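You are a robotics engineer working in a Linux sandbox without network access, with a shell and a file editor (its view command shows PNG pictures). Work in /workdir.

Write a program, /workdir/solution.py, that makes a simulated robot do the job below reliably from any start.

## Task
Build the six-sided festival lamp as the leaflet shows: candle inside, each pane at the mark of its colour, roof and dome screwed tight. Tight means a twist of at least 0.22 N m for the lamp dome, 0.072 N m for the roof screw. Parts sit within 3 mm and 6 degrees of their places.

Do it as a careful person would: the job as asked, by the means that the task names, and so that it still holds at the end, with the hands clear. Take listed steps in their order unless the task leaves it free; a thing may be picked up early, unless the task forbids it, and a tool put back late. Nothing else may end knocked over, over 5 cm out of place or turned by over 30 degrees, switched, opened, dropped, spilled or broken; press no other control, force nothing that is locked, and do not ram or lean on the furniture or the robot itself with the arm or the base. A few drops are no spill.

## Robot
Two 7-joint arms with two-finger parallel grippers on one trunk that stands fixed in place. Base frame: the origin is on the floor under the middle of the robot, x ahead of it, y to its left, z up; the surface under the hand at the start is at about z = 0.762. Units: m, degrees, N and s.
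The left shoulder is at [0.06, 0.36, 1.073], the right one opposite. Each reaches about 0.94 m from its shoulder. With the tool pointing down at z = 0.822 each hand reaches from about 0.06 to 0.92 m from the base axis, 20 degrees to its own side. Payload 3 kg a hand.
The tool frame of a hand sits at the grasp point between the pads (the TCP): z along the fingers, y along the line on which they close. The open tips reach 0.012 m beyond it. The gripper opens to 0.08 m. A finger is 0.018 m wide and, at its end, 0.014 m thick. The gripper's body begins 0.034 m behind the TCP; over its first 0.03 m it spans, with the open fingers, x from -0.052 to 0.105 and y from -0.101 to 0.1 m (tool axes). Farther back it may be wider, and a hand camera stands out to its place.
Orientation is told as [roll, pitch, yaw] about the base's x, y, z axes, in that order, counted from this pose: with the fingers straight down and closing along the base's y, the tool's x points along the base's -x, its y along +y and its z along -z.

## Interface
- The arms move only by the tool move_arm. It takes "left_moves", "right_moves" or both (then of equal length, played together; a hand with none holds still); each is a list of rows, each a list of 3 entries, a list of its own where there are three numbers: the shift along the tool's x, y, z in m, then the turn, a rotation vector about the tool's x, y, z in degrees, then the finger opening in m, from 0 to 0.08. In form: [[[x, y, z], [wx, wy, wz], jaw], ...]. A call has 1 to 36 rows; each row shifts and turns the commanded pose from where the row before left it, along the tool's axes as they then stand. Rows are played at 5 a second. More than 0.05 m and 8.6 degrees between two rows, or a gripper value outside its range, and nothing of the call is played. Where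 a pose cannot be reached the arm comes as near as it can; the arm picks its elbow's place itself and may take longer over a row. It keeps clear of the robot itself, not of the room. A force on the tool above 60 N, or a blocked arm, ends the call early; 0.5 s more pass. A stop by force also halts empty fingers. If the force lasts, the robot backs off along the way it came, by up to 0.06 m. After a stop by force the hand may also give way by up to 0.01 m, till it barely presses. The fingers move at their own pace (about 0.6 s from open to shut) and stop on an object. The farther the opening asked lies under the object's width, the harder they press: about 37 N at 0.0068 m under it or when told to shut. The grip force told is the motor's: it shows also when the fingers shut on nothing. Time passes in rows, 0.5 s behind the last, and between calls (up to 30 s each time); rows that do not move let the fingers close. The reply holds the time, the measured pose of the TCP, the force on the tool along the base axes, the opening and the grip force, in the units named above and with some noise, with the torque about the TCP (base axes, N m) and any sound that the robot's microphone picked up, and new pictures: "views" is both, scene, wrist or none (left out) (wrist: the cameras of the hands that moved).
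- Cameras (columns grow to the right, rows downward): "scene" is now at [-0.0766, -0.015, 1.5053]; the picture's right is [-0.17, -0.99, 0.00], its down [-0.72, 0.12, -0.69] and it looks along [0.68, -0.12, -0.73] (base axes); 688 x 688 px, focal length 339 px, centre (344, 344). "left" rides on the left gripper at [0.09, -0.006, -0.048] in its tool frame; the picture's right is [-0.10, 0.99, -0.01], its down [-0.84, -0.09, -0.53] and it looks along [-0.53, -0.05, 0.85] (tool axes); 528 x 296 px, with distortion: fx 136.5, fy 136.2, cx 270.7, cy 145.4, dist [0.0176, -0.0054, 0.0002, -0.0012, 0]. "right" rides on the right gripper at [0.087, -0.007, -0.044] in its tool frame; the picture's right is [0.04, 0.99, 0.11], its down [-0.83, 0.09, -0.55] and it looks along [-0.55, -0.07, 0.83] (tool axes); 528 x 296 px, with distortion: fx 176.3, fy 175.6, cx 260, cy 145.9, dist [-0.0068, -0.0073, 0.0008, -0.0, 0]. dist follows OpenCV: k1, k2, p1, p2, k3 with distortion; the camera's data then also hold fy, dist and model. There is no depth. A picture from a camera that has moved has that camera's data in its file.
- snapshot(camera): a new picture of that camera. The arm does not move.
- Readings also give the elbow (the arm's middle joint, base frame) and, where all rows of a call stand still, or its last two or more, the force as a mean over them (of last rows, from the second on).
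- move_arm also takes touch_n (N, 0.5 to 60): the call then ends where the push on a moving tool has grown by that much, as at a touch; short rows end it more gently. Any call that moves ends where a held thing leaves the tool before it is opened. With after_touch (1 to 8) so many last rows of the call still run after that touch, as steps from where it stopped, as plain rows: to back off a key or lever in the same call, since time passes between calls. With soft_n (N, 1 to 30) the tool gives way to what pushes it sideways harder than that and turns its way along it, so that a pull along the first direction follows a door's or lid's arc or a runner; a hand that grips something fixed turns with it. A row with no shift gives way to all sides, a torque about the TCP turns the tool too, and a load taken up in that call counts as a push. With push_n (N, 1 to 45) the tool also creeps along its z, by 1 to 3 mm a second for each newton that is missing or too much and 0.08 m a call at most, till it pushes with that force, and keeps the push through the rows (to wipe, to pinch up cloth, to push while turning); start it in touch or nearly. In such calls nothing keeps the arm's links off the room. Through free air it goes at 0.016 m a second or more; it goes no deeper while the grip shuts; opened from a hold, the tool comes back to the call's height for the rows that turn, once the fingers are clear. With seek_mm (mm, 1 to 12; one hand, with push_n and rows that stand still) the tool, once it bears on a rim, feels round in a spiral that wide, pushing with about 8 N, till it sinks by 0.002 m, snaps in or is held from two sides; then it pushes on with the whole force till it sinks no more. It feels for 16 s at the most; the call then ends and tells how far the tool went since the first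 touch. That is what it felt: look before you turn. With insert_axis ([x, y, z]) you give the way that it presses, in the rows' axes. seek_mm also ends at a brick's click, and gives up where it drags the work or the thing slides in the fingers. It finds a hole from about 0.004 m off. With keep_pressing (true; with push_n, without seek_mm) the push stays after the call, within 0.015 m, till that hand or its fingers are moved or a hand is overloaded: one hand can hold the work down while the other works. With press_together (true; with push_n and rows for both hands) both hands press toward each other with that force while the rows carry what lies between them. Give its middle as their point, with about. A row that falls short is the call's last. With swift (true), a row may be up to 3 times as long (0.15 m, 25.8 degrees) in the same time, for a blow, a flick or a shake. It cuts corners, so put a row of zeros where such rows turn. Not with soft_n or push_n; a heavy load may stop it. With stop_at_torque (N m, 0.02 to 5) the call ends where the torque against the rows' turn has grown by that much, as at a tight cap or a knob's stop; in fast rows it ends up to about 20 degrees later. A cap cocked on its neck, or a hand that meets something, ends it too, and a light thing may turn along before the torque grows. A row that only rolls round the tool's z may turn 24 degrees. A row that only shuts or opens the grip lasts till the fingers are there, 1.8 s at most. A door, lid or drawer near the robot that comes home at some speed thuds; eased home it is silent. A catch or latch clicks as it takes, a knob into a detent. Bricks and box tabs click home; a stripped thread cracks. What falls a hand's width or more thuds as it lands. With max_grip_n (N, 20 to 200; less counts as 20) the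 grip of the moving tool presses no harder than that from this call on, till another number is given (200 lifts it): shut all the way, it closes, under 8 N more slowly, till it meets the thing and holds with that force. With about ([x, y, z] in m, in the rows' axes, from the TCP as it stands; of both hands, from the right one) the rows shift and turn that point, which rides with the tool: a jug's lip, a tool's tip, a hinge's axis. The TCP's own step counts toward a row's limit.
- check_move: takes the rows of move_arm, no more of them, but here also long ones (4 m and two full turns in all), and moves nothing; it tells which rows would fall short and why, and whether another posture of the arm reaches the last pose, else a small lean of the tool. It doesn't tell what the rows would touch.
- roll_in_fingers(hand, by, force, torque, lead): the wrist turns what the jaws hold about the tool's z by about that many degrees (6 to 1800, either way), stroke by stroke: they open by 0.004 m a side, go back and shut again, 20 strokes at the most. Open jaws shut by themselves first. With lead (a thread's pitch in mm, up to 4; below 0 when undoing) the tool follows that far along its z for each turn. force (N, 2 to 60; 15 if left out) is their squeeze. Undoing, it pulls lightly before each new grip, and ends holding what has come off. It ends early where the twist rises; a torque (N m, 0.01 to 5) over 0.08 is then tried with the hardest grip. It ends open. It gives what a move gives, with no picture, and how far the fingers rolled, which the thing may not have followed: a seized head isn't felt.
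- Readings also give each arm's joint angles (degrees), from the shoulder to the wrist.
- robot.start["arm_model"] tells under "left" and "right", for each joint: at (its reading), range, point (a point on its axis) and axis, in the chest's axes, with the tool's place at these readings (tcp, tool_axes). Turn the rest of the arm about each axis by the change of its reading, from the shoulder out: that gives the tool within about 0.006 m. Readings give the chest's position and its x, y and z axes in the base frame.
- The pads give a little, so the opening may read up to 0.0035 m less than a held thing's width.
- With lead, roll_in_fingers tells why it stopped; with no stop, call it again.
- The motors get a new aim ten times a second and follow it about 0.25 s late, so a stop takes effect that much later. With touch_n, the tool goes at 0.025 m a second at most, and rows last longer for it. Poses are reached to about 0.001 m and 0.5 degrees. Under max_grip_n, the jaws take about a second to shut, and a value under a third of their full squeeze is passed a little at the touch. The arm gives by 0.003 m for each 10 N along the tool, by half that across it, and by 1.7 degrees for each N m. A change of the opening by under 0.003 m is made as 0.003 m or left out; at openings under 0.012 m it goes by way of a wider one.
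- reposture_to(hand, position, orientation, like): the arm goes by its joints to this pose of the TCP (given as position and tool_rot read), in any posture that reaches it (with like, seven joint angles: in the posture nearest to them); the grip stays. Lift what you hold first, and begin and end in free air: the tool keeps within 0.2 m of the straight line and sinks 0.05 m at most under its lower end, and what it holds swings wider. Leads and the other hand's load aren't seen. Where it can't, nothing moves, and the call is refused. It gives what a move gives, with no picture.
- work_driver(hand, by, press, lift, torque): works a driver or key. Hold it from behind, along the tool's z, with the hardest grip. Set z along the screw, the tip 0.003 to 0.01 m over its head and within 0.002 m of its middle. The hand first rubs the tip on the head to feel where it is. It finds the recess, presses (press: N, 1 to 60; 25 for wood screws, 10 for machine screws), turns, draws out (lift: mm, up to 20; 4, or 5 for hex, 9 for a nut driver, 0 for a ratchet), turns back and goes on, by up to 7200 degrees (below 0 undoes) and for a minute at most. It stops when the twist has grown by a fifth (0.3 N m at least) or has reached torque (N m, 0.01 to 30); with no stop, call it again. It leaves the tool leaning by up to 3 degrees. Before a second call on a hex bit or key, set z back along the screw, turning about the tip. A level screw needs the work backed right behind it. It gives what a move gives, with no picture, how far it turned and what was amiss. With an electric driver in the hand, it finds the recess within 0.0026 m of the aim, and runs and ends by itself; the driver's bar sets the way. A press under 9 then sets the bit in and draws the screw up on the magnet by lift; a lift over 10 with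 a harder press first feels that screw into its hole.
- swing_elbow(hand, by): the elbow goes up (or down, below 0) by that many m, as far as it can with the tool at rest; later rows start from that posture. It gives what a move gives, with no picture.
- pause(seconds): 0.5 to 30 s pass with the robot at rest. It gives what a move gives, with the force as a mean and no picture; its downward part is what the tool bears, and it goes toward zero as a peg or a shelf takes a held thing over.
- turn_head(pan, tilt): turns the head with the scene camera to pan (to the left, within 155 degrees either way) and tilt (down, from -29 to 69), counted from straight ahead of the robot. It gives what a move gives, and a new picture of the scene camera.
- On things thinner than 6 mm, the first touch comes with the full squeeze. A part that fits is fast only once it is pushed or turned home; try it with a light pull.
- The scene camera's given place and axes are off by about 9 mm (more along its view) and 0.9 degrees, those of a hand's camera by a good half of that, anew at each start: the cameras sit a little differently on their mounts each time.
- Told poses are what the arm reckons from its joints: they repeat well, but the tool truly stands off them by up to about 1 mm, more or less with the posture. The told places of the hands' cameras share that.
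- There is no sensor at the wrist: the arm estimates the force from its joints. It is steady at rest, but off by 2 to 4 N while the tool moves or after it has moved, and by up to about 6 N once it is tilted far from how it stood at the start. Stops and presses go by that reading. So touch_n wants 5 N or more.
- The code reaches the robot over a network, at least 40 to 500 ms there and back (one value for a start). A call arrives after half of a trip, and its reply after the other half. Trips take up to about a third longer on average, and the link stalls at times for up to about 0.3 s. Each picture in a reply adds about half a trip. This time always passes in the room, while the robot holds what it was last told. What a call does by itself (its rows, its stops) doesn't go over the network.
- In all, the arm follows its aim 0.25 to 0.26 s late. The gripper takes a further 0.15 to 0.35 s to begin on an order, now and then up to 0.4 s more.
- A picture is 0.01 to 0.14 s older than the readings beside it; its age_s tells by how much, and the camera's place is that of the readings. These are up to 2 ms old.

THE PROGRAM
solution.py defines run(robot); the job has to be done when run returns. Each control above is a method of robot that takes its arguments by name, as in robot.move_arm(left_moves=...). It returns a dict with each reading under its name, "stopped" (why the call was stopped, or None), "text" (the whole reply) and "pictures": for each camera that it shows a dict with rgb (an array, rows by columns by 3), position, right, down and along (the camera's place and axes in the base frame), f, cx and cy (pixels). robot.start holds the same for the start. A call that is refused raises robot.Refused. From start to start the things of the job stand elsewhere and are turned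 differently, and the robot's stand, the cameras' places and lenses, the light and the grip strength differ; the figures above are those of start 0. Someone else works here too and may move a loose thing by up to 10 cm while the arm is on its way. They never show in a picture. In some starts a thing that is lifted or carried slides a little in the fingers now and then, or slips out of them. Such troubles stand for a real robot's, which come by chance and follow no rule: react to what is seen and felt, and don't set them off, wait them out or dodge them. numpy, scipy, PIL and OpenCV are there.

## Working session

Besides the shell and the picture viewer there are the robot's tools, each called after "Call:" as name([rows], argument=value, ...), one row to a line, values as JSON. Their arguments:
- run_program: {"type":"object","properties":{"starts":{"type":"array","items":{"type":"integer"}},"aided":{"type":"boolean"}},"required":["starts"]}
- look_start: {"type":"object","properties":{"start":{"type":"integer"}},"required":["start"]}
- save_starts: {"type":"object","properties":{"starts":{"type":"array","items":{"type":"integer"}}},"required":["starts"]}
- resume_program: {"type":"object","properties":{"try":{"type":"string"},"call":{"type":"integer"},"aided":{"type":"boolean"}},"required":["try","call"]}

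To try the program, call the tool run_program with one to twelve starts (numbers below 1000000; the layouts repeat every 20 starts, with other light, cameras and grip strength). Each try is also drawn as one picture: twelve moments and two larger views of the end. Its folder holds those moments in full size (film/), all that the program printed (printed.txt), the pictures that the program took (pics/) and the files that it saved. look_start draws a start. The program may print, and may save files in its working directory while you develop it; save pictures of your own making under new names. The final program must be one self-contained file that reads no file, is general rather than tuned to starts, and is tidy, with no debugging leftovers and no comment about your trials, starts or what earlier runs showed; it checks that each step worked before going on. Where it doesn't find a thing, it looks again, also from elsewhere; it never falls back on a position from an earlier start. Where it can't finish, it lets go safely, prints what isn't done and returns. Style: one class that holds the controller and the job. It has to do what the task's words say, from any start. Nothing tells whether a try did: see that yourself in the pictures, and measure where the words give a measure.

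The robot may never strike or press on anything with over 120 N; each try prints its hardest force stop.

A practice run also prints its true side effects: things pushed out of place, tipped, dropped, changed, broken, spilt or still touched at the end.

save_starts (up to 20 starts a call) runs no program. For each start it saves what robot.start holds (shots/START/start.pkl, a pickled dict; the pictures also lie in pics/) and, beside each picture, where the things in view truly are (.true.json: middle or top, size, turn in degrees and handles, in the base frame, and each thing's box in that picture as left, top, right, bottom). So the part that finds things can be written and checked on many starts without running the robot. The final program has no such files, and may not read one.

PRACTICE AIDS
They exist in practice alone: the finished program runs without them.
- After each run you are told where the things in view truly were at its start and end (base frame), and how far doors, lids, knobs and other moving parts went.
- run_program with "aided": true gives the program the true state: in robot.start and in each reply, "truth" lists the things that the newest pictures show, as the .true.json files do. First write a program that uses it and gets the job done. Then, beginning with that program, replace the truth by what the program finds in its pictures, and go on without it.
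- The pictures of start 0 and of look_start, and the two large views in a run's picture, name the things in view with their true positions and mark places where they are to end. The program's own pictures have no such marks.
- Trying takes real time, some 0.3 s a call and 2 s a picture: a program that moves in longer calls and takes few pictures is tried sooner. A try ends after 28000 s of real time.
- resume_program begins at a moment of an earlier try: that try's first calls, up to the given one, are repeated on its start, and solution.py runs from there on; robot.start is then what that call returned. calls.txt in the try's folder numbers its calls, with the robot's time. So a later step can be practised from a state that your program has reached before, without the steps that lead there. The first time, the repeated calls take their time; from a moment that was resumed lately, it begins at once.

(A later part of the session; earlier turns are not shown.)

```bash
cd /workdir && cat src/35_find.py src/50_move.py src/60_look.py
```

```text
    # ------------------------------------------------------------ finding things

    @staticmethod
    def tone_map(view, tone):
        """Which pixels of a view have a tone. Steel is told by its glints."""
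        if tone not in view.maps:
            hsv = cv2.cvtColor(view.image / view.camera.white.astype(np.float32), cv2.COLOR_RGB2HSV)
            hsv[..., 0] = (hsv[..., 0] + 60) % 360 - 60
            hsv[..., 2] /= np.median(hsv[..., 2])
            view.maps[tone] = ((hsv >= TONES[tone][0]) & (hsv <= TONES[tone][1])).all(2)
            if tone == "steel":
                blue = view.image[..., 2]
                glints = view.maps[tone] & (blue > 1.2 * cv2.medianBlur(np.uint8(blue), 31))
                view.maps[tone] = cv2.dilate(np.uint8(glints), np.ones((7, 7))) > 0
        return view.maps[tone]

    @staticmethod
    def edge_map(view):
        """For each of eight directions, each pixel's distance from the nearest edge that runs that way."""
        if "edges" not in view.maps:
            channel = np.hypot(*view.slopes).argmax(2)[..., None]
            dx, dy = (np.take_along_axis(slope, channel, 2)[..., 0] * 50 / view.grain for slope in view.slopes)
            edges = cv2.Canny(dx.astype(np.int16), dy.astype(np.int16), 110, 190, L2gradient=True) > 0
            way = np.arctan2(dx, -dy) * 8 / np.pi
            view.maps["edges"] = np.array([
                cv2.distanceTransform(np.uint8(~edges | (abs((way - k + 4) % 8 - 4) > 1)), cv2.DIST_L2, 3)
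                for k in range(8)])
        return view.maps["edges"]

    def pixels_of(self, view, points):
        pixels, inside = self.project(view, points)
        columns, rows = np.moveaxis(np.where(inside[..., None], pixels + 0.5, 0).astype(np.int32), -1, 0)
        return pixels, rows, columns, inside

    def tone_score(self, part, views, poses):
        """For each pose: the share of the part's core that has its tone."""
        hits = count = 0
        for view in views:
            places = np.float32(view.tool @ poses if part.hand else poses)
            _, rows, columns, inside = self.pixels_of(view, carry(places, part.shape.core))
            if len(poses) == 1:
                inside = self.in_sight(view, carry(places[0], part.shape.core), without=part)[None]
            hits = hits + (self.tone_map(view, part.tone)[rows, columns] & inside).sum(1)
            count = count + inside.sum(1)
        return hits / (count + 2)

    def edge_score(self, part, views, poses, blur):
        """For each pose: how well the part's outline lies, within a blur in mm, on edges of its direction."""
        hits, count = np.zeros((2, len(poses)))
        for view in views:
            places = np.float32(view.tool @ poses if part.hand else poses)
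            eyes = np.einsum("nji,nj->ni", places[:, :3, :3], (view.tool @ view.camera.mount - places)[:, :3, 3])
            aspects = np.round(3 * unit(eyes - part.shape.core.mean(0))) @ [1, 7, 49]
            for aspect in np.unique(aspects):
                group = np.flatnonzero(aspects == aspect)
                shown = thinned(self.facing(part.shape, eyes[group].mean(0)), 48)
                points, tangents = part.shape.points[shown], part.shape.tangents[shown]
                for some in np.array_split(group, 1 + len(group) // 5000):
                    pixels, rows, columns, inside = self.pixels_of(view, carry(places[some], points))
                    along = self.project(view, carry(places[some], points + tangents))[0] - pixels
                    way = np.round(np.arctan2(along[..., 1], along[..., 0]) * (8 / np.pi)).astype(np.int32)
                    width = 1 + blur * view.lens[0] / norm(eyes[some], axis=1)[:, None]
                    close = [np.exp(-(self.edge_map(view)[(way + k) % 8, rows, columns] / width) ** 2) for k in (0, 4)]
                    hits[some] += ((close[0] - close[1] / 2) * inside).sum(1)
                    count[some] += inside.sum(1)
        return hits / (count + 15)

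    def vacant(self, part, poses):
        """Which poses of a part don't run into a known one of its kind."""
        taken = [carry(twin.pose, part.shape.core) for twin in self.parts
                 if twin.name == part.name and twin is not part and twin.pose is not None]
        gaps, _ = cKDTree(np.reshape(taken, (-1, 3))).query(carry(poses, part.shape.core))
        return gaps.min(-1) > 2.5 * part.grid

    def rate(self, part, views, place, slack):
        """Fits a part from a first guess, without keeping the result. Returns its score and pose."""
        known, part.pose = part.pose, place.astype(float)
        score = self.fit(part, views, slack)
        if not part.hand:
            score *= min(1, 0.4 + self.tone_score(part, views, part.pose[None])[0])
        place, part.pose = part.pose, known
        return score * self.vacant(part, place), place

    def search(self, part, views, poses, slack, tries=8):
        """Fits a part at the likeliest of many poses. Returns the best score and pose."""
        tones = np.concatenate([self.tone_score(part, views, some) for some in np.array_split(poses, 8)])
        keep = tones >= 0.55 * tones.max()
        poses, results = poses[keep], []
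        scores = self.edge_score(part, views, poses, 0.6 * part.grid) * (1 + tones[keep]) * self.vacant(part, poses)
        middles = carry(poses, part.shape.core.mean(0))
        for _ in range(tries):
            best = scores.argmax()
            scores[norm(middles - middles[best], axis=1) < 1.8 * part.grid] = -np.inf
            results.append(self.rate(part, views, poses[best], slack))
        _, place = max(results, key=itemgetter(0))
        if part.seat is None and not part.hand:
            results += [self.rate(part, views, place @ pose(yaw=yaw), slack) for yaw in (0, *part.guises)]
        return max(results, key=itemgetter(0))

    @staticmethod
    def accept(part, likely, *others):
        """Takes the better of one or two scores and poses, if it is good enough. The likely one has a head start."""
        good = [(score * favour, place) for (score, place), favour in zip((likely, *others), (1.15, 1))
                if score > part.least]
        if good:
            part.pose = max(good, key=itemgetter(0))[1]
        return bool(good)

    # ------------------------------------------------------------ moving

    def jaw(self, hand):
        return 1000 * self.reply[hand + "_grip_width"]

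    def held(self, hand):
        return [part for part in self.parts if part.hand == hand]

    def where(self, part):
        return self.tool(part.hand) @ part.pose if part.hand else part.pose

    def call(self, control, **arguments):
        """Works one of the robot's controls and makes sure that what was held still is."""
        self.note(getattr(self.robot, control)(**arguments))
        for part in self.parts:
            if part.hand and self.jaw(part.hand) < 1.5:
                part.spot, part.pose, part.hand = self.where(part), None, None
                raise RuntimeError(f"the {part.name} slipped out of the fingers")
        return self.reply["stopped"]

    def rest(self, hand, rows=1, **options):
        return self.call("move_arm", **{hand + "_moves": [[[0] * 3, [0] * 3, self.openings[hand] / 1000]] * rows},
                         **options)

    def grip(self, hand, opening, **options):
        self.openings[hand] = opening
        self.rest(hand, **options)

    def move(self, hand, *places, stride=45.0, **options):
        """Takes the tool through poses along straight lines. Returns whether a touch ended the move."""
        rows, here = [], self.tool(hand)
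        for place in places:
            shift, spin = (place - here)[:3, 3], rotvec(inv(here) @ place)
            count = int(max(norm(shift) / stride, norm(spin) / 8.4)) + 1
            rows += [[(shift @ (here @ turn(spin * k / count))[:3, :3] / count / 1000).tolist(),
                      (spin / count).tolist(), self.openings[hand] / 1000] for k in range(count)]
            here = place
        for first in range(0, len(rows), 36):
            stopped = self.call("move_arm", **{hand + "_moves": rows[first:first + 36]}, **options)
            if stopped and "touch_n" not in options:
                raise RuntimeError(f"the {hand} arm was stopped: {stopped}")
            if stopped:
                return True
        return False

    def lift(self, hand, height, **options):
        return self.move(hand, pose(z=height) @ self.tool(hand), **options)

    def settle(self, hand, place, point=(0, 0, 0)):
        """Goes to a pose, and corrects until a point that rides with the tool is where it should be."""
        self.move(hand, place, stride=15)
        for _ in range(3):
            miss = carry(place, point) - carry(self.tool(hand), point)
            if norm(miss * (1, 1, 0.3)) < 0.5:
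                return
            if norm(miss) > 8:
                raise RuntimeError(f"the {hand} hand falls short")
            self.move(hand, pose(*0.7 * miss) @ self.tool(hand))

    def room(self, hand, places, without=()):
        """For each tool pose: the free room about the hand and its load, as a multiple of what they need."""
        half = self.openings[hand] / 2
        spans = [((-10.5, -half - 15), (10.5, half + 15, 12), 4), ((-9.5, -half - 26), (9.5, half + 26, -8), 4),
                 (PALM[0, :2], PALM[-1], 12)]
        for part in self.held(hand):
            corners = carry(part.pose, part.shape.corners)
            spans.append((corners.min(0)[:2], corners.max(0), 6))
        things = [carry(part.pose, np.r_[part.shape.corners, part.shape.points]) for part in self.parts
                  if part.pose is not None and not part.hand and not any(part is other for other in without)]
        points = carry(inv(places), np.vstack([carry(self.board, LEAFLET), *things]))
        above = (carry(places, PALM)[..., 2].min(1) - self.board[2, 3] - STAND_TOP) / 12
        return np.min([above] + [np.maximum((low - points[..., :2]).max(2), (points - high).max(2)).min(1) / need
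                                 for low, high, need in spans], axis=0)

    def winding(self, hand, place):
        """How far the wrist would be turned from the middle of its range at a tool pose."""
        wrist = SIDE[hand] * (self.reply[hand + "_joint angles"][6] - WRIST_MIDDLE)
        return (wrist + heading(place) - heading(self.tool(hand)) + 180) % 360 - 180

    @staticmethod
    def stretch(hand, place):
        """How far the sixth joint is from the shoulder at a tool pose."""
        x, y, z = carry(inv(place), SHOULDER * (1, SIDE[hand], 1))
        return np.hypot(np.hypot(x, y) - WRIST_ASIDE, z + WRIST_BEHIND)

    def within_reach(self, hand, place):
        """A tool pose, shifted level toward the shoulder or away from it as far as the arm's length asks."""
        inward, stretch = unit((SHOULDER * (1, SIDE[hand], 1) - place[:3, 3])[:2]), self.stretch(hand, place)
        return pose(*1.1 * (stretch - np.clip(stretch, LEAST_STRETCH, FULL_STRETCH)) * inward) @ place

    def route(self, hand, place):
        """The way to a pose: up, across above all that stands in between, and down. A wide swing is made upright."""
        here = self.tool(hand)
        shift, swing = (place - here)[:2, 3], self.winding(hand, place) - self.winding(hand, here)
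        leans = np.array([rotvec(pose(yaw=-heading(end)) @ end @ DOWN) for end in (here, place)])
        height = max(here[2, 3], place[2, 3], self.board[2, 3] + (POST_TOP + 30) * (norm(shift) > 100))
        level = [pose(*here[:2, 3] + share * shift, height, heading(here) + share * swing)
                 @ turn(np.power((1 - share, share), 1 + (swing / 90) ** 2) @ leans) @ DOWN
                 for share in np.linspace(0, 1, 31)]
        for rise in range(0, 400, 10):
            way = np.array([self.within_reach(hand, pose(z=rise) @ step) for step in level])
            if self.room(hand, way).min() > 2:
                break
        return [*way[::5 if norm(leans) > 20 else 15], place]

    def travel(self, hand, place):
        """Goes to a pose by the route; where there is little room, it feels its way down."""
        way = self.route(hand, place)
        if self.room(hand, place[None])[0] > 1.5:
            self.move(hand, *way)
        else:
            self.move(hand, *way[:-1])
            if self.move(hand, place, stride=4, touch_n=7):
                self.move(hand, way[-2], stride=10)
                raise RuntimeError(f"something is in the {hand} hand's way")
        if norm(carry(self.tool(hand) - place, PALM), axis=1).max() > 25:
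            raise RuntimeError(f"the {hand} hand doesn't get there")

    def reachable(self, hand, place):
        way = [self.tool(hand), *self.route(hand, place)]
        rows = [[(step[:3, 3] / 1000).tolist(), rotvec(step).tolist(), self.openings[hand] / 1000]
                for step in inv(way[:-1]) @ way[1:]]
        return "fall short" not in self.robot.check_move(**{hand + "_moves": rows})["text"]

    def merits(self, hand, places, without=(), enough=1):
        """Rates tool poses by the room about them, by how easy they are on the arm, and by earlier misses."""
        strains = [(self.winding(hand, place) / 200) ** 4
                   + (max(0, self.stretch(hand, place) - EASY_STRETCH) + lean(place @ DOWN)) / 200
                   + sum(abs(carry(place - miss, PALM)).max() < 15 for miss in self.misses) / 2 for place in places]
        return np.minimum(self.room(hand, places, without), enough) - strains

    def choose(self, hand, places, without=(), bias=0.0):
        """Of tool poses that would all do, the number of the best one in reach."""
        for best in np.argsort(-self.merits(hand, places, without) - bias)[:16]:
            if self.reachable(hand, places[best]):
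                return best
        raise RuntimeError(f"the {hand} hand doesn't reach")

    def wound(self, hand):
        """How far an upper arm has turned from its easy posture."""
        return abs(self.reply[hand + "_joint angles"][2])

    def park(self, hand):
        """Takes a hand up and out to its side, and its arm to an easy posture if a way there is found."""
        place = pose(594, 668 * SIDE[hand], 1164, -20 * SIDE[hand]) @ DOWN
        if norm((place - self.tool(hand))[:3, 3]) > 50:
            self.travel(hand, place)
        with suppress(self.robot.Refused):
            if self.wound(hand) > 30:
                self.call("swing_elbow", hand=hand, by=0.2)
                self.call("reposture_to", hand=hand, position=(place[:3, 3] / 1000).tolist(),
                          orientation=[0, 0, -20 * SIDE[hand]], like=PARKED_JOINTS)

    def make_way(self, hand):
        """Parks the other hand, and this one too if its arm has wound itself up."""
        self.park(OTHER[hand])
        if self.wound(hand) > 85:
            self.park(hand)

    # ------------------------------------------------------------ looking about

    def picture(self, hand):
        self.rest(hand, views="wrist")
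        return next(view for view in self.views if view.name == hand)

    def picture_from(self, hand, place):
        """A picture from a tool pose, or from as near to it as reach and room allow."""
        while self.room(hand, self.within_reach(hand, place)[None])[0] < 2:
            place = pose(z=10) @ place
        self.travel(hand, self.within_reach(hand, place))
        return self.picture(hand)

    def picture_beside(self, hand, place):
        """A picture from a little round to the freer side of a tool pose, drawn back to see past the load."""
        back = sum(part.bulk for part in self.held(hand))
        sides = np.array([place @ pose(0, 20 * way, -15, 40 * way) @ pose(-back) for way in (1, -1)])
        return self.picture_from(hand, sides[self.merits(hand, sides, enough=2).argmax()])

    def look_around(self, hand, point, distance, yaws=(0, 80, 160)):
        """Pictures of a point from several sides."""
        places = [pose(yaw=-SIDE[hand] * yaw) @ DOWN for yaw in yaws]
        aim = carry(self.cameras[hand].mount, (0, 0, distance))
        return [self.picture_from(hand, pose(*point - carry(place, aim)) @ place) for place in places]

    def look_at_lamp(self, hand):
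        """Pictures of the lamp from several sides, from which the frame is measured anew."""
        self.make_way(hand)
        self.locate(hand, self.frame)
        views = self.look_around(hand, carry(self.frame.pose, (0, 0, 60)), 250, (130, 60, -10))
        self.track(self.frame, views)
        return views

    def scan(self, part, views, spot, reach, fallen=False):
        """Searches pictures for a part that stands, or lies, within reach of a spot. Returns a score and pose."""
        steps = np.arange(-reach, reach + 1, part.grid * (1.6 if fallen else 1))
        origin = pose(*spot[:2, 3], self.board[2, 3], heading(self.board))
        if part.seat is not None:
            poses = spread_out(origin, steps, steps, [0], self.frame.turns, [part.seat])
        elif fallen:
            rests = [toppled(part.shape, *angles) for angles in part.falls]
            poses = spread_out(origin, steps, steps, 2 * np.array(part.levels), range(0, 360, 12), rests)
        else:
            poses = spread_out(origin, steps, steps, part.levels, part.turns)
        spots = carry(inv(self.board), poses[:, :3, 3])[:, :2]
        poses[(abs(spots - BOARD_MIDDLE) > BOARD_HALF).any(1), 2, 3] -= BOARD_THICKNESS
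        before_leaflet = spots[:, 0] < max(LEAFLET[0, 0], spots[:, 0].min() + 10)
        return self.search(part, views, poses[before_leaflet], FALLEN_SLACK if fallen else part.slack)

    def locate(self, hand, part):
        """If a part's place isn't known, looks around where it was last, then from other places over the board.

        It has to show from two sides, and what is doubtful gets a closer look.
        """
        def guesses(spot, distance, reach):
            views = self.look_around(hand, np.r_[spot[:2, 3], self.board[2, 3] + 20], distance)
            found = [self.scan(part, views, spot, reach, fallen) for fallen in sorted({False, bool(part.falls)})]
            return [(score * (sum(self.tone_score(part, [view], place[None])[0] > 0.1 for view in views) > 1), place)
                    for score, place in found]

        if part.pose is not None:
            return
        self.make_way(hand)
        spots = [self.board @ pose(x, y) for x in (-130, 40) for y in range(-360, 361, 180)]
        for spot in [part.spot] + sorted(spots, key=lambda spot: apart(spot, part.spot))[:4]:
            found = guesses(spot, part.distance, 80 + part.distance / 4)
            for score, place in sorted(found, key=itemgetter(0), reverse=True):
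                if abs(score - part.least) < 0.13:
                    found = guesses(place @ pose(z=part.shape.top / 2), 0.65 * part.distance, 10 * part.grid)
                if self.accept(part, *found):
                    return
        raise RuntimeError(f"the {part.name} is nowhere to be seen")

    def track(self, part, views):
        """Measures a part anew, where it stood or else nearby. What is built goes along with its part."""
        fallen = lean(part.pose) > 12
        slack = BUILT_SLACK if part.seat is not None else FALLEN_SLACK if fallen else part.slack
        score, place = self.scan(part, views, part.pose, 110, fallen)
        score -= 0.1 * (apart(place, part.pose) > 10)
        found = self.accept(part, self.rate(part, views, part.pose, slack), (score, place))
        if found and part.seat is None:
            found = self.rate(part, views[-1:], part.pose, BUILT_SLACK)[0] > 0.7 * part.least
        if not found:
            part.spot, part.pose = part.pose, None
            raise RuntimeError(f"the {part.name} isn't where it was seen")
        if part.seat is not None:
            lamp = part.pose @ inv(part.seat)
            for other in self.built():
                other.pose = lamp @ other.seat

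    def gauge(self, part, views):
        """Measures how a part sits in the fingers: as it was taken, or slid down and turned between the pads."""
        pivot = 0, 0, np.clip(carry(part.pose, part.shape.corners)[:, 2].min(), 0, 10)
        slides = spread_out(pose(), [0], [0], part.grid * np.arange(-2, 9) / 2,
                            rests=[turn((0, tilt, 0), pivot) for tilt in range(-24, 25, 2)])
        # A thin part is seen end-on, so its distance from the camera is best left as it was taken.
        slack = 0.1 if self.jaw(part.hand) < 10 else 1.5, 0.4, 1.5, 0.4, 1, 1.5
        slid = self.search(part, views, slides @ part.pose, slack, 3)
        self.accept(part, self.rate(part, views, part.pose, slack), slid)

    def built(self):
        return [part for part in self.parts if part.seat is not None]

    def find_frame(self):
        """Finds the frame roughly with the head camera; between looks, the hands get out of the way."""
        poses = spread_out(pose(), np.arange(350, 800, 6), np.arange(-350, 300, 6), np.arange(670, 900, 30),
                           self.frame.turns)
        for pan in (0, -15, 15, None):
            views = [view for view in self.views if view.name == "scene"]
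            if views and self.accept(self.frame, self.search(self.frame, views, poses, (30, 30, 30, 0.1, 0.1, 8), 16)):
                self.board = self.frame.pose
                return
            if pan is not None:
                for hand in SIDE:
                    self.move(hand, pose(450, 430 * SIDE[hand], max(1150, self.tool(hand)[2, 3])) @ DOWN)
                self.call("turn_head", pan=pan, tilt=47)
        raise RuntimeError("the frame is nowhere to be seen")

    def calibrate(self, hand, close, far):
        """Finds how a hand's camera sits and its colour cast from the fingers, then refines both it and the frame."""
        camera = self.cameras[hand]
        shifts = spread_out(pose(), *[np.arange(-20, 21, 2.0)] * 3)
        scores = sum(self.edge_score(finger, [view], shifts @ finger.pose, 0.7)
                     + 0.3 * self.tone_score(finger, [view], shifts @ finger.pose)
                     for view in close + far for finger in self.fingers(view.jaw))
        self.remount(camera, np.r_[-shifts[scores.argmax(), :3, 3], 0, 0, 0])
        poses = spread_out(self.frame.pose, *[np.arange(-44, 45, 4)] * 3, range(-8, 9, 4))
        self.frame.pose = poses[self.edge_score(self.frame, close, poses, 3).argmax()].astype(float)
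        for views in (close, close, close + far):
            score = self.fit(self.frame, views, (20, 20, 20, 0.05, 0.05, 5), camera=camera)
        if score < self.frame.least:
            raise RuntimeError(f"the {hand} camera doesn't see the frame well")
        self.board = self.frame.pose
        backs = [carry(view.tool @ finger.pose, box([9], [11.5], (-2, 1, 4)))
                 for view in close for finger in self.fingers(view.jaw)]
        grey = np.median(np.vstack([self.sample(view.image, self.project(view, points)[0])
                                    for view, points in zip(np.repeat(close, 2), backs)]), axis=0)
        camera.white = grey / grey.mean()

    def read_marks(self, views):
        """The colour of the mark at each side of the frame."""
        tones = [pane.tone for pane in self.panes]
        votes = np.zeros((6, 6))
        for view, (number, side) in product(views, enumerate(SIDES)):
            points = carry(self.frame.pose @ side, box((68, 71), range(-12, 13, 6), [BASE_TOP]))
            _, rows, columns, _ = self.pixels_of(view, points[self.in_sight(view, points + (0, 0, 1))])
            votes[number] += [self.tone_map(view, tone)[rows, columns].sum() for tone in tones]
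        sides, choices = linear_sum_assignment(-votes)
        if (votes[sides, choices] < np.maximum(votes.max(1) / 2, 3)).any():
            raise RuntimeError("the marks' colours are unclear")
        return [tones[choice] for choice in choices]

    def survey(self):
        """Finds the frame, its marks and the loose parts, and sets up the hands' cameras."""
        self.find_frame()
        loose = {"right": [self.driver, self.block, self.candle, self.roof, self.dome, self.holder], "left": self.panes}
        of_frame = []
        for hand in SIDE:
            self.make_way(hand)
            self.openings[hand] = 80
            far = self.look_around(hand, carry(self.board, (-20, 220 * SIDE[hand], 50)), 340)
            self.openings[hand] = 40
            close = self.look_around(hand, carry(self.board, (0, 0, 60)), 250, (160, 90, 20, -50))
            self.calibrate(hand, close, far)
            of_frame += close
            for part in loose[hand]:
                part.spot, part.pose = self.board @ pose(-20, 250 * SIDE[hand]), None
            for part in loose[hand]:
                self.accept(part, self.scan(part, far, part.spot, 190))
                self.locate(hand, part)
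        for stand in self.stands:
            self.accept(stand, self.scan(stand, far, self.board @ pose(-20, 250), 160))
        self.marks = self.read_marks(of_frame)
        for screw in self.screws:
            screw.spot = self.holder.pose
```

```bash
cd /workdir && cat src/70_handle.py src/80_job.py
```

```text
    # ------------------------------------------------------------ taking and putting

    def approach(self, hand, target, options, height, without=(), bias=0.0):
        """Hovers over the best of some tool poses, given in a target's axes, and measures target and load there.

        Returns the number of that pose, once the target is seen where it was taken to be.
        """
        for _ in range(4):
            before = target.pose
            best = self.choose(hand, before @ options, [target, *without], bias)
            place = before @ options[best]
            if self.room(hand, place[None], [target, *without])[0] < -1:
                raise RuntimeError(f"there is no room for the {hand} hand at the {target.name}")
            hover = pose(z=height) @ place if self.held(hand) else place @ pose(z=-height)
            views = [self.picture_beside(hand, hover)]
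            self.travel(hand, hover)
            views.append(self.picture(hand))
            for part in self.held(hand):
                self.gauge(part, views)
            self.track(target, views)
            if abs(carry(target.pose - before, target.shape.corners)).max() < 8:
                return best
        raise RuntimeError(f"the {target.name} doesn't stay where it was seen")

    def take(self, hand, part, options, height, width, bias, play=2.5):
        """Shuts the fingers on a part, in the best of some tool poses in its axes. Near the board it creeps."""
        best = self.approach(hand, part, np.array(options), height, self.under(part), bias)
        grasp, opening = part.pose @ options[best], self.openings[hand]
        self.settle(hand, grasp @ pose(z=6 - height))
        low = grasp[2, 3] < self.board[2, 3] + STAND_TOP + 16
        if self.move(hand, *[grasp @ pose(z=-0.7 * gap) for gap in range(12 * low, -1, -1)], stride=3, touch_n=5):
            self.lift(hand, 0.7)
        short = -(inv(grasp) @ self.tool(hand))[2, 3]
        if short < 8:
            self.grip(hand, 0, max_grip_n=part.force)
        if abs(self.jaw(hand) - width) > play:
            self.misses.append(grasp)
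            self.grip(hand, opening)
            self.move(hand, grasp @ pose(z=-height), stride=10)
            raise RuntimeError(f"the fingers missed the {part.name}")
        part.spot, part.pose, part.hand = part.pose, pose(z=short) @ inv(options[best]), hand

    def take_by_top(self, hand, part):
        self.openings[hand] = part.opening
        grasps = list(product(part.grasps, part.shifts))
        self.take(hand, part, [pose(z=part.height, yaw=yaw) @ pose(shift) @ DOWN for yaw, shift in grasps],
                  part.shape.top + 24 - part.height, part.width, [-abs(shift) / 20 for _, shift in grasps])

    def take_fallen(self, hand, part):
        """Takes a lying part across its width. Its foot is taken to be the end nearer to where it stood."""
        width = np.ptp(part.shape.corners[:, 0]) - 0.7
        self.openings[hand] = width + 11
        self.take(hand, part, part.holds, 45, width,
                  [-apart(part.pose @ hold @ pose(50), part.spot) / 400 for hold in part.holds])

    def lay_free(self, hand, screw):
        """Pinches a lying screw any way that there is room for, and lays it down where the roof stood."""
        self.openings[hand] = 21
        middle = pose(*carry(screw.pose, (0, 0, 8)))
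        lying, grasps = inv(middle) @ screw.pose, list(product(screw.grasps, screw.shifts))
        self.take(hand, screw, [inv(lying) @ pose(z=6.5, yaw=yaw) @ pose(shift) @ DOWN for yaw, shift in grasps],
                  40, 9, [-abs(shift) / 20 for _, shift in grasps], play=6)
        screw.source = self.tool(hand)
        self.lift(hand, 40, stride=12)
        places = np.array([pose(*self.roof.spot[:2, 3], self.board[2, 3] + 3, yaw) @ lying for yaw in screw.grasps])
        tools = places @ inv(screw.pose)
        best = self.choose(hand, tools, bias=self.merits(hand, places @ screw.holds, enough=3))
        self.travel(hand, pose(z=30) @ tools[best])
        self.lift(hand, -30, stride=0.7, touch_n=5)
        self.let_go(screw)
        screw.spot, screw.pose = screw.pose, None

    def hand_over(self, part):
        """The left hand offers a part that it holds across, and the right hand takes it by its top."""
        if part.pose[0, 2] > 0:
            part.pose = part.pose @ pose(z=part.shape.top, pitch=180)
        self.travel("left", pose(430, 60, self.board[2, 3] + 250, roll=45) @ inv(part.pose))
        self.gauge(part, [self.picture("left")])
        spot, held = part.spot, part.pose
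        part.pose, part.hand = self.where(part), None
        try:
            self.take_by_top("right", part)
        finally:
            part.spot = spot
            if not part.hand:
                part.pose, part.hand = held, "left"
        self.grip("left", 80)
        self.move("left", self.tool("left") @ pose(z=-80), stride=20)
        self.park("left")

    def pick(self, hand, part):
        """Takes a part and lifts it, unless a hand has it already. A long one that lies ends in the right hand."""
        self.locate(hand, part)
        long = part.shape.top > 60
        if not part.hand:
            hand = "left" if self.lies(part) and long else hand
            self.make_way(hand)
            (self.take_fallen if self.lies(part) else self.take_by_top)(hand, part)
            part.source = self.tool(hand)
            self.lift(hand, 75, stride=12)
        if self.lies(part) and long:
            self.hand_over(part)

    @staticmethod
    def lies(part):
        """Whether a part lies on its side, on the board or in the fingers."""
        return abs(part.pose[2, 2]) < 0.72

    def cramped(self, hand, part):
        """Whether a part has fallen where there is no room to take it across."""
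        return (not part.hand and self.lies(part)
                and self.room(hand, part.pose @ part.holds, [part, *self.stands, *self.under(part)]).max() < 0.8)

    def under(self, part):
        """The holder, if a part stands in it."""
        if part.pose is None or self.holder.pose is None:
            return []
        return [self.holder] * bool((abs(inv(self.holder.pose) @ part.pose)[:2, 3] < HOLDER.corners.max(0)[:2]).all())

    def aim(self, part, target, seats, height):
        """Brings a held part over one of its possible seats, given in a target's axes. Returns that seat."""
        self.locate(OTHER[part.hand], target)
        self.make_way(part.hand)
        seats = np.array(seats)
        return seats[self.approach(part.hand, target, seats @ inv(part.pose), height, self.built())]

    def bring(self, part, place):
        self.settle(part.hand, place @ inv(part.pose), part.pose[:3, 3])

    def lower(self, part, goal, gap, step, tolerance=2.5):
        """Lowers a held part into its place; where it lands on a rim, it tries a step or two to each side."""
        rings = [lathe((step * ring, 0), sides=max(1, 6 * ring)) for ring in range(3)]
        for x, y, _ in np.vstack(rings):
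            self.bring(part, pose(x, y, gap) @ goal)
            self.lift(part.hand, -gap - 4, stride=1.5, touch_n=6)
            above = (self.where(part) - goal)[2, 3]
            if above < tolerance:
                return
            gap = above + 2.5
            self.lift(part.hand, 2.5)
        raise RuntimeError(f"the {part.name} doesn't go into its place")

    def let_go(self, part, seat=None):
        """Opens the fingers and draws them up and off a part. With a seat, the part now belongs to the lamp."""
        hand = part.hand
        part.pose, part.hand, part.seat = self.where(part), None, seat
        self.grip(hand, max(part.opening, self.jaw(hand) + 7))
        self.lift(hand, part.shape.top + 30 - part.height, stride=15)

    def seated(self, part, views):
        """Whether pictures show a part in its seat."""
        part.pose = self.frame.pose @ part.seat
        score, place = self.rate(part, views, part.pose, (1, 1, 1, 0.5, 0.5, 1))
        return score > 0.33 and abs(carry(place - part.pose, part.shape.core)).max() < 3

    def confirm(self, hand, part):
        """Makes sure that a part that was let go stands in its seat. One that clings to a pad is held again."""
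        if not (self.seated(part, [self.picture_beside(hand, self.tool(hand))])
                or self.seated(part, self.look_at_lamp(hand))):
            part.spot, part.pose, part.seat = part.pose, None, None
            self.grip(hand, 0)
            if self.jaw(hand) > 1.5:
                part.pose, part.hand = inv(pose(z=part.height) @ DOWN), hand
            raise RuntimeError(f"the {part.name} isn't in its seat")

    def put_back(self, part):
        """Sets a held part down where it was taken."""
        self.travel(part.hand, pose(z=120) @ part.source)
        self.move(part.hand, part.source, stride=2, touch_n=6)
        self.let_go(part)

    # ------------------------------------------------------------ the job

    def fit_candle(self):
        self.pick("right", self.candle)
        seat = self.aim(self.candle, self.frame, [pose(z=BASE_TOP, yaw=yaw) for yaw in range(0, 360, 30)], 122)
        goal = self.frame.pose @ seat
        self.bring(self.candle, pose(z=115) @ goal)
        self.lower(self.candle, goal, 14, 1.3)
        self.let_go(self.candle, seat)
        self.confirm("right", self.candle)

    def plan_pane(self):
        """The next side, the pane of its colour for it and the hand, so that no arm has to stretch.

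        The sides go in the leaflet's order, but a fallen pane waits while there is no room to take it.
        """
        def strain(pane, side, hand):
            ends = pose(z=130) @ self.where(pane), self.board @ SIDES[side] @ pose(SLOT_RADIUS, z=235)
            return (max(EASY_STRETCH, *(self.stretch(hand, pose(*end[:3, 3]) @ DOWN) for end in ends))
                    - EASY_STRETCH + 2 - SIDE[hand]) ** 3

        panes = [pane for pane in self.panes if pane.seat is None]
        for pane in panes:
            self.locate("left", pane)
        free = [pane for pane in panes if not self.cramped("left", pane)]
        panes = [pane for pane in panes if pane.hand] or free or panes
        tone = next(pane.tone for side in self.empty for pane in panes if pane.tone == self.marks[side])
        sides = [side for side in self.empty if self.marks[side] == tone]
        pane = min(permutations(pane for pane in panes if pane.tone == tone),
                   key=lambda order: sum(min(strain(*pair, hand) for hand in SIDE) for pair in zip(order, sides)))[0]
        return sides[0], pane, min(SIDE, key=lambda hand: strain(pane, sides[0], hand))

    def fit_pane(self):
        side, pane, hand = self.plan_pane()
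        self.pick(hand, pane)
        hand = pane.hand
        seats = [SIDES[side] @ pose(SLOT_RADIUS, 0, BASE_TOP, yaw) for yaw in (90, 270)]
        seat = self.aim(pane, self.frame, seats, 120)
        try:
            self.thread(pane, seat @ pose(*next(pane.nudges)))
        except RuntimeError:
            self.lift(hand, self.frame.pose[2, 3] + 230 - self.tool(hand)[2, 3], stride=8)
            raise
        self.let_go(pane, seat)
        self.confirm(hand, pane)
        self.empty.remove(side)

    def thread(self, pane, seat):
        """Slides a pane down its grooves: tilted, a corner first against a post without insert, then upright."""
        hand, mouth = pane.hand, self.frame.pose @ seat @ pose(z=POST_TOP - BASE_TOP)
        way = min((way for way in (1, -1) if abs(carry(seat, (25 * way, 0, 0))[1]) < 50),
                  key=lambda way: self.stretch(hand, mouth @ pose(30 * way) @ inv(pane.pose)))
        corner = np.array([25.5 * way, 0, 0])

        def leaning(offset, depth, tilt):
            return mouth @ pose(offset * way, 0, -depth) @ turn((0, tilt * way, 0), corner) @ inv(pane.pose)

        def reached(depth):
            x, _, z = carry(inv(mouth) @ self.where(pane), corner) - corner
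            if -z < depth:
                raise RuntimeError(f"the {pane.name} catches {-z:.0f} mm down its grooves")
            return x * way

        self.settle(hand, leaning(-5.5, -5, 7), carry(pane.pose, corner))
        self.move(hand, leaning(-5.5, 3, 7), stride=3, touch_n=6)
        reached(1.3)
        self.move(hand, leaning(1.5, 3, 7), stride=1, touch_n=6)
        self.lift(hand, -5.5, stride=1, touch_n=8)
        offset = reached(6)
        self.move(hand, *[leaning(offset, 8.5, tilt) for tilt in (5, 3, 1, 0)], touch_n=8)
        self.move(hand, leaning(offset + 0.5, 20, 0), stride=2, touch_n=8)
        offset = reached(18) - 0.3
        self.move(hand, leaning(offset, 98, 0), stride=5, touch_n=10)
        reached(95)
        self.move(hand, leaning(offset, 111, 0), stride=2, touch_n=8)
        reached(POST_TOP - BASE_TOP - 2.5)

    def inspect(self):
        """Looks at all that is in the frame, before the roof hides it."""
        views = self.look_at_lamp("right")
        for part in self.built():
            if not self.seated(part, views):
                raise RuntimeError(f"the {part.name} isn't in its seat")

    def fit_roof(self):
        self.pick("right", self.roof)
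        seat = self.aim(self.roof, self.frame, [pose(z=ROOF_SEAT, yaw=yaw) for yaw in (0, 180)], 30)
        self.lower(self.roof, self.frame.pose @ seat, 11, 1.0)
        self.let_go(self.roof, seat)
        self.confirm("right", self.roof)

    def stand_screw(self, screw):
        """Stands a held screw in a free hole of the roof; one that lay on its side goes in from the front right.

        Returns its pose in the roof's axes.
        """
        free = [post for post in SCREW_POSTS if all(apart(post, part.seat) > 1 for part in self.built())]
        post, yaws = (free[-1], (140, 150, 165, 180)) if self.lies(screw) else (free[0], range(0, 360, 30))
        hole = inv(self.roof.seat) @ post @ pose(z=POST_TOP - 1)
        seat = self.aim(screw, self.roof, [hole @ pose(yaw=yaw) for yaw in yaws], 22)
        self.lower(screw, self.roof.pose @ seat, 9, 0.8)
        self.let_go(screw)
        return seat

    def start_screw(self, screw):
        """Gives a screw its first turn with the fingers, and tries it with a light pull."""
        hand = "right"
        for each in self.screws:
            self.locate(hand, each)
        if self.cramped(hand, screw):
            self.lay_free(hand, screw)
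        self.pick(hand, screw)
        seat = self.stand_screw(screw)
        goal = self.roof.pose @ seat
        grasp = pose(*carry(goal, (0, 0, 21)), 45) @ DOWN
        self.travel(hand, pose(z=24) @ grasp)
        self.settle(hand, grasp)
        self.call("roll_in_fingers", hand=hand, by=360, force=15, lead=0.8)
        self.grip(hand, 0, max_grip_n=screw.force)
        screw.pose, screw.hand = inv(grasp) @ goal, hand
        if not self.lift(hand, 3, stride=0.5, touch_n=4):
            self.lift(hand, 20, stride=5)
            raise RuntimeError("the screw's thread didn't take")
        self.let_go(screw, self.roof.seat @ seat)

    def drive_screw(self, screw):
        hand = "right"
        self.pick(hand, self.driver)
        head = inv(self.roof.seat) @ screw.seat @ pose(z=13)
        seat = self.aim(self.driver, self.roof, [head @ pose(yaw=yaw) for yaw in range(0, 360, 30)], 16)
        self.bring(self.driver, self.roof.pose @ seat @ pose(z=5))
        stopped = self.call("work_driver", hand=hand, by=7200, press=12, lift=4)
        tip = (inv(self.frame.pose) @ self.where(self.driver))[2, 3]
        self.lift(hand, 25, stride=4)
        if "twist" not in (stopped or "") or tip > 128.5:
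            raise RuntimeError("the screw isn't tight yet")

    def return_driver(self):
        if not self.driver.hand:
            self.pick("right", self.driver)
        seat = self.aim(self.driver, self.block, [pose(z=6, yaw=heading(inv(self.block.pose) @ self.driver.spot))], 80)
        goal = self.block.pose @ seat
        self.lower(self.driver, goal, 70, 2.0, 4)
        self.let_go(self.driver)

    def fit_dome(self):
        self.pick("right", self.dome)
        seat = self.aim(self.dome, self.roof, [pose(z=14, yaw=yaw) for yaw in range(0, 360, 30)], 38)
        self.lower(self.dome, self.roof.pose @ seat, 26, 1.2)

    def twist_dome(self):
        """Twists the dome on degree by degree, pressing so that the lamp stays put. Returns the twist that it bore."""
        def torque():
            return self.reply["right_ft_torque"][2]

        self.rest("right", 3)
        free = torque()
        self.grip("right", 0, max_grip_n=200)
        self.rest("right", 8, push_n=25)
        for _ in range(30):
            self.call("move_arm", right_moves=[[[0, 0, 0], [0, 0, step], 0] for step in (1, 0, 0, 0, 0, 0)], push_n=25)
            if torque() - free > 0.45:
                break
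        borne = torque()
        self.grip("right", self.dome.opening)
        return borne - torque()

    def tighten_dome(self):
        """Rolls the dome down its thread, then twists it tight."""
        hand, dome = "right", self.dome
        self.openings[hand] = dome.opening
        if not dome.hand:
            self.travel(hand, pose(*carry(dome.pose, (0, 0, dome.height + 40)), 45) @ DOWN)
            self.lift(hand, -40, stride=3, touch_n=6)
        dome.pose, dome.hand = self.roof.pose @ pose(z=10), None
        for _ in range(4):
            if self.call("roll_in_fingers", hand=hand, by=1080, force=20, lead=1.25, torque=0.15):
                break
        tight = any(self.twist_dome() > 0.36 for _ in range(3))
        self.lift(hand, 50, stride=15)
        if not tight:
            raise RuntimeError("the dome isn't tight yet")

    def check_dome(self):
        """Looks whether the dome has come all the way down on the roof."""
        views = self.look_around("right", self.dome.pose[:3, 3], 200)
        self.track(self.roof, views)
        score, place = max((self.rate(self.dome, views, self.roof.pose @ pose(z=11, yaw=yaw), (1, 1, 2, 1, 1, 8))
                            for yaw in (0, 10, 20)), key=itemgetter(0))
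        if score < 0.3 or (inv(self.roof.pose) @ place)[2, 3] > 12.5 or lean(place) > 4:
            raise RuntimeError("the dome doesn't sit on the roof")

    def withdraw(self, hand):
        """Puts back what a hand still holds, and takes it clear."""
        for part in self.held(hand):
            self.put_back(part)
        self.park(hand)

    def steps(self):
        return [("finding the parts", self.survey), ("the candle", self.fit_candle),
                *[(f"pane {number + 1}", self.fit_pane) for number in range(6)],
                ("checking the frame", self.inspect), ("the roof", self.fit_roof),
                *[(f"{verb} screw {number}", step, screw)
                  for verb, step in (("starting", self.start_screw), ("tightening", self.drive_screw))
                  for number, screw in enumerate(self.screws, 1)],
                ("putting the screwdriver back", self.return_driver),
                ("the dome", self.fit_dome), ("tightening the dome", self.tighten_dome),
                ("checking the dome", self.check_dome)]

    def attempt(self, name, step, *arguments):
        for _ in range(8):
            try:
                step(*arguments)
                return True
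            except (RuntimeError, self.robot.Refused) as trouble:
                print(f"Trouble with {name}: {trouble}")
        return False

    def build(self):
        steps = self.steps()
        while steps and self.attempt(*steps[0]):
            steps.pop(0)
        for hand in ("right", "left"):
            self.attempt(f"clearing the {hand} hand", self.withdraw, hand)
        print("Not done: " + ", ".join(step[0] for step in steps) if steps else "The lamp is built.")


def run(robot):
    LampBuilder(robot).build()
```

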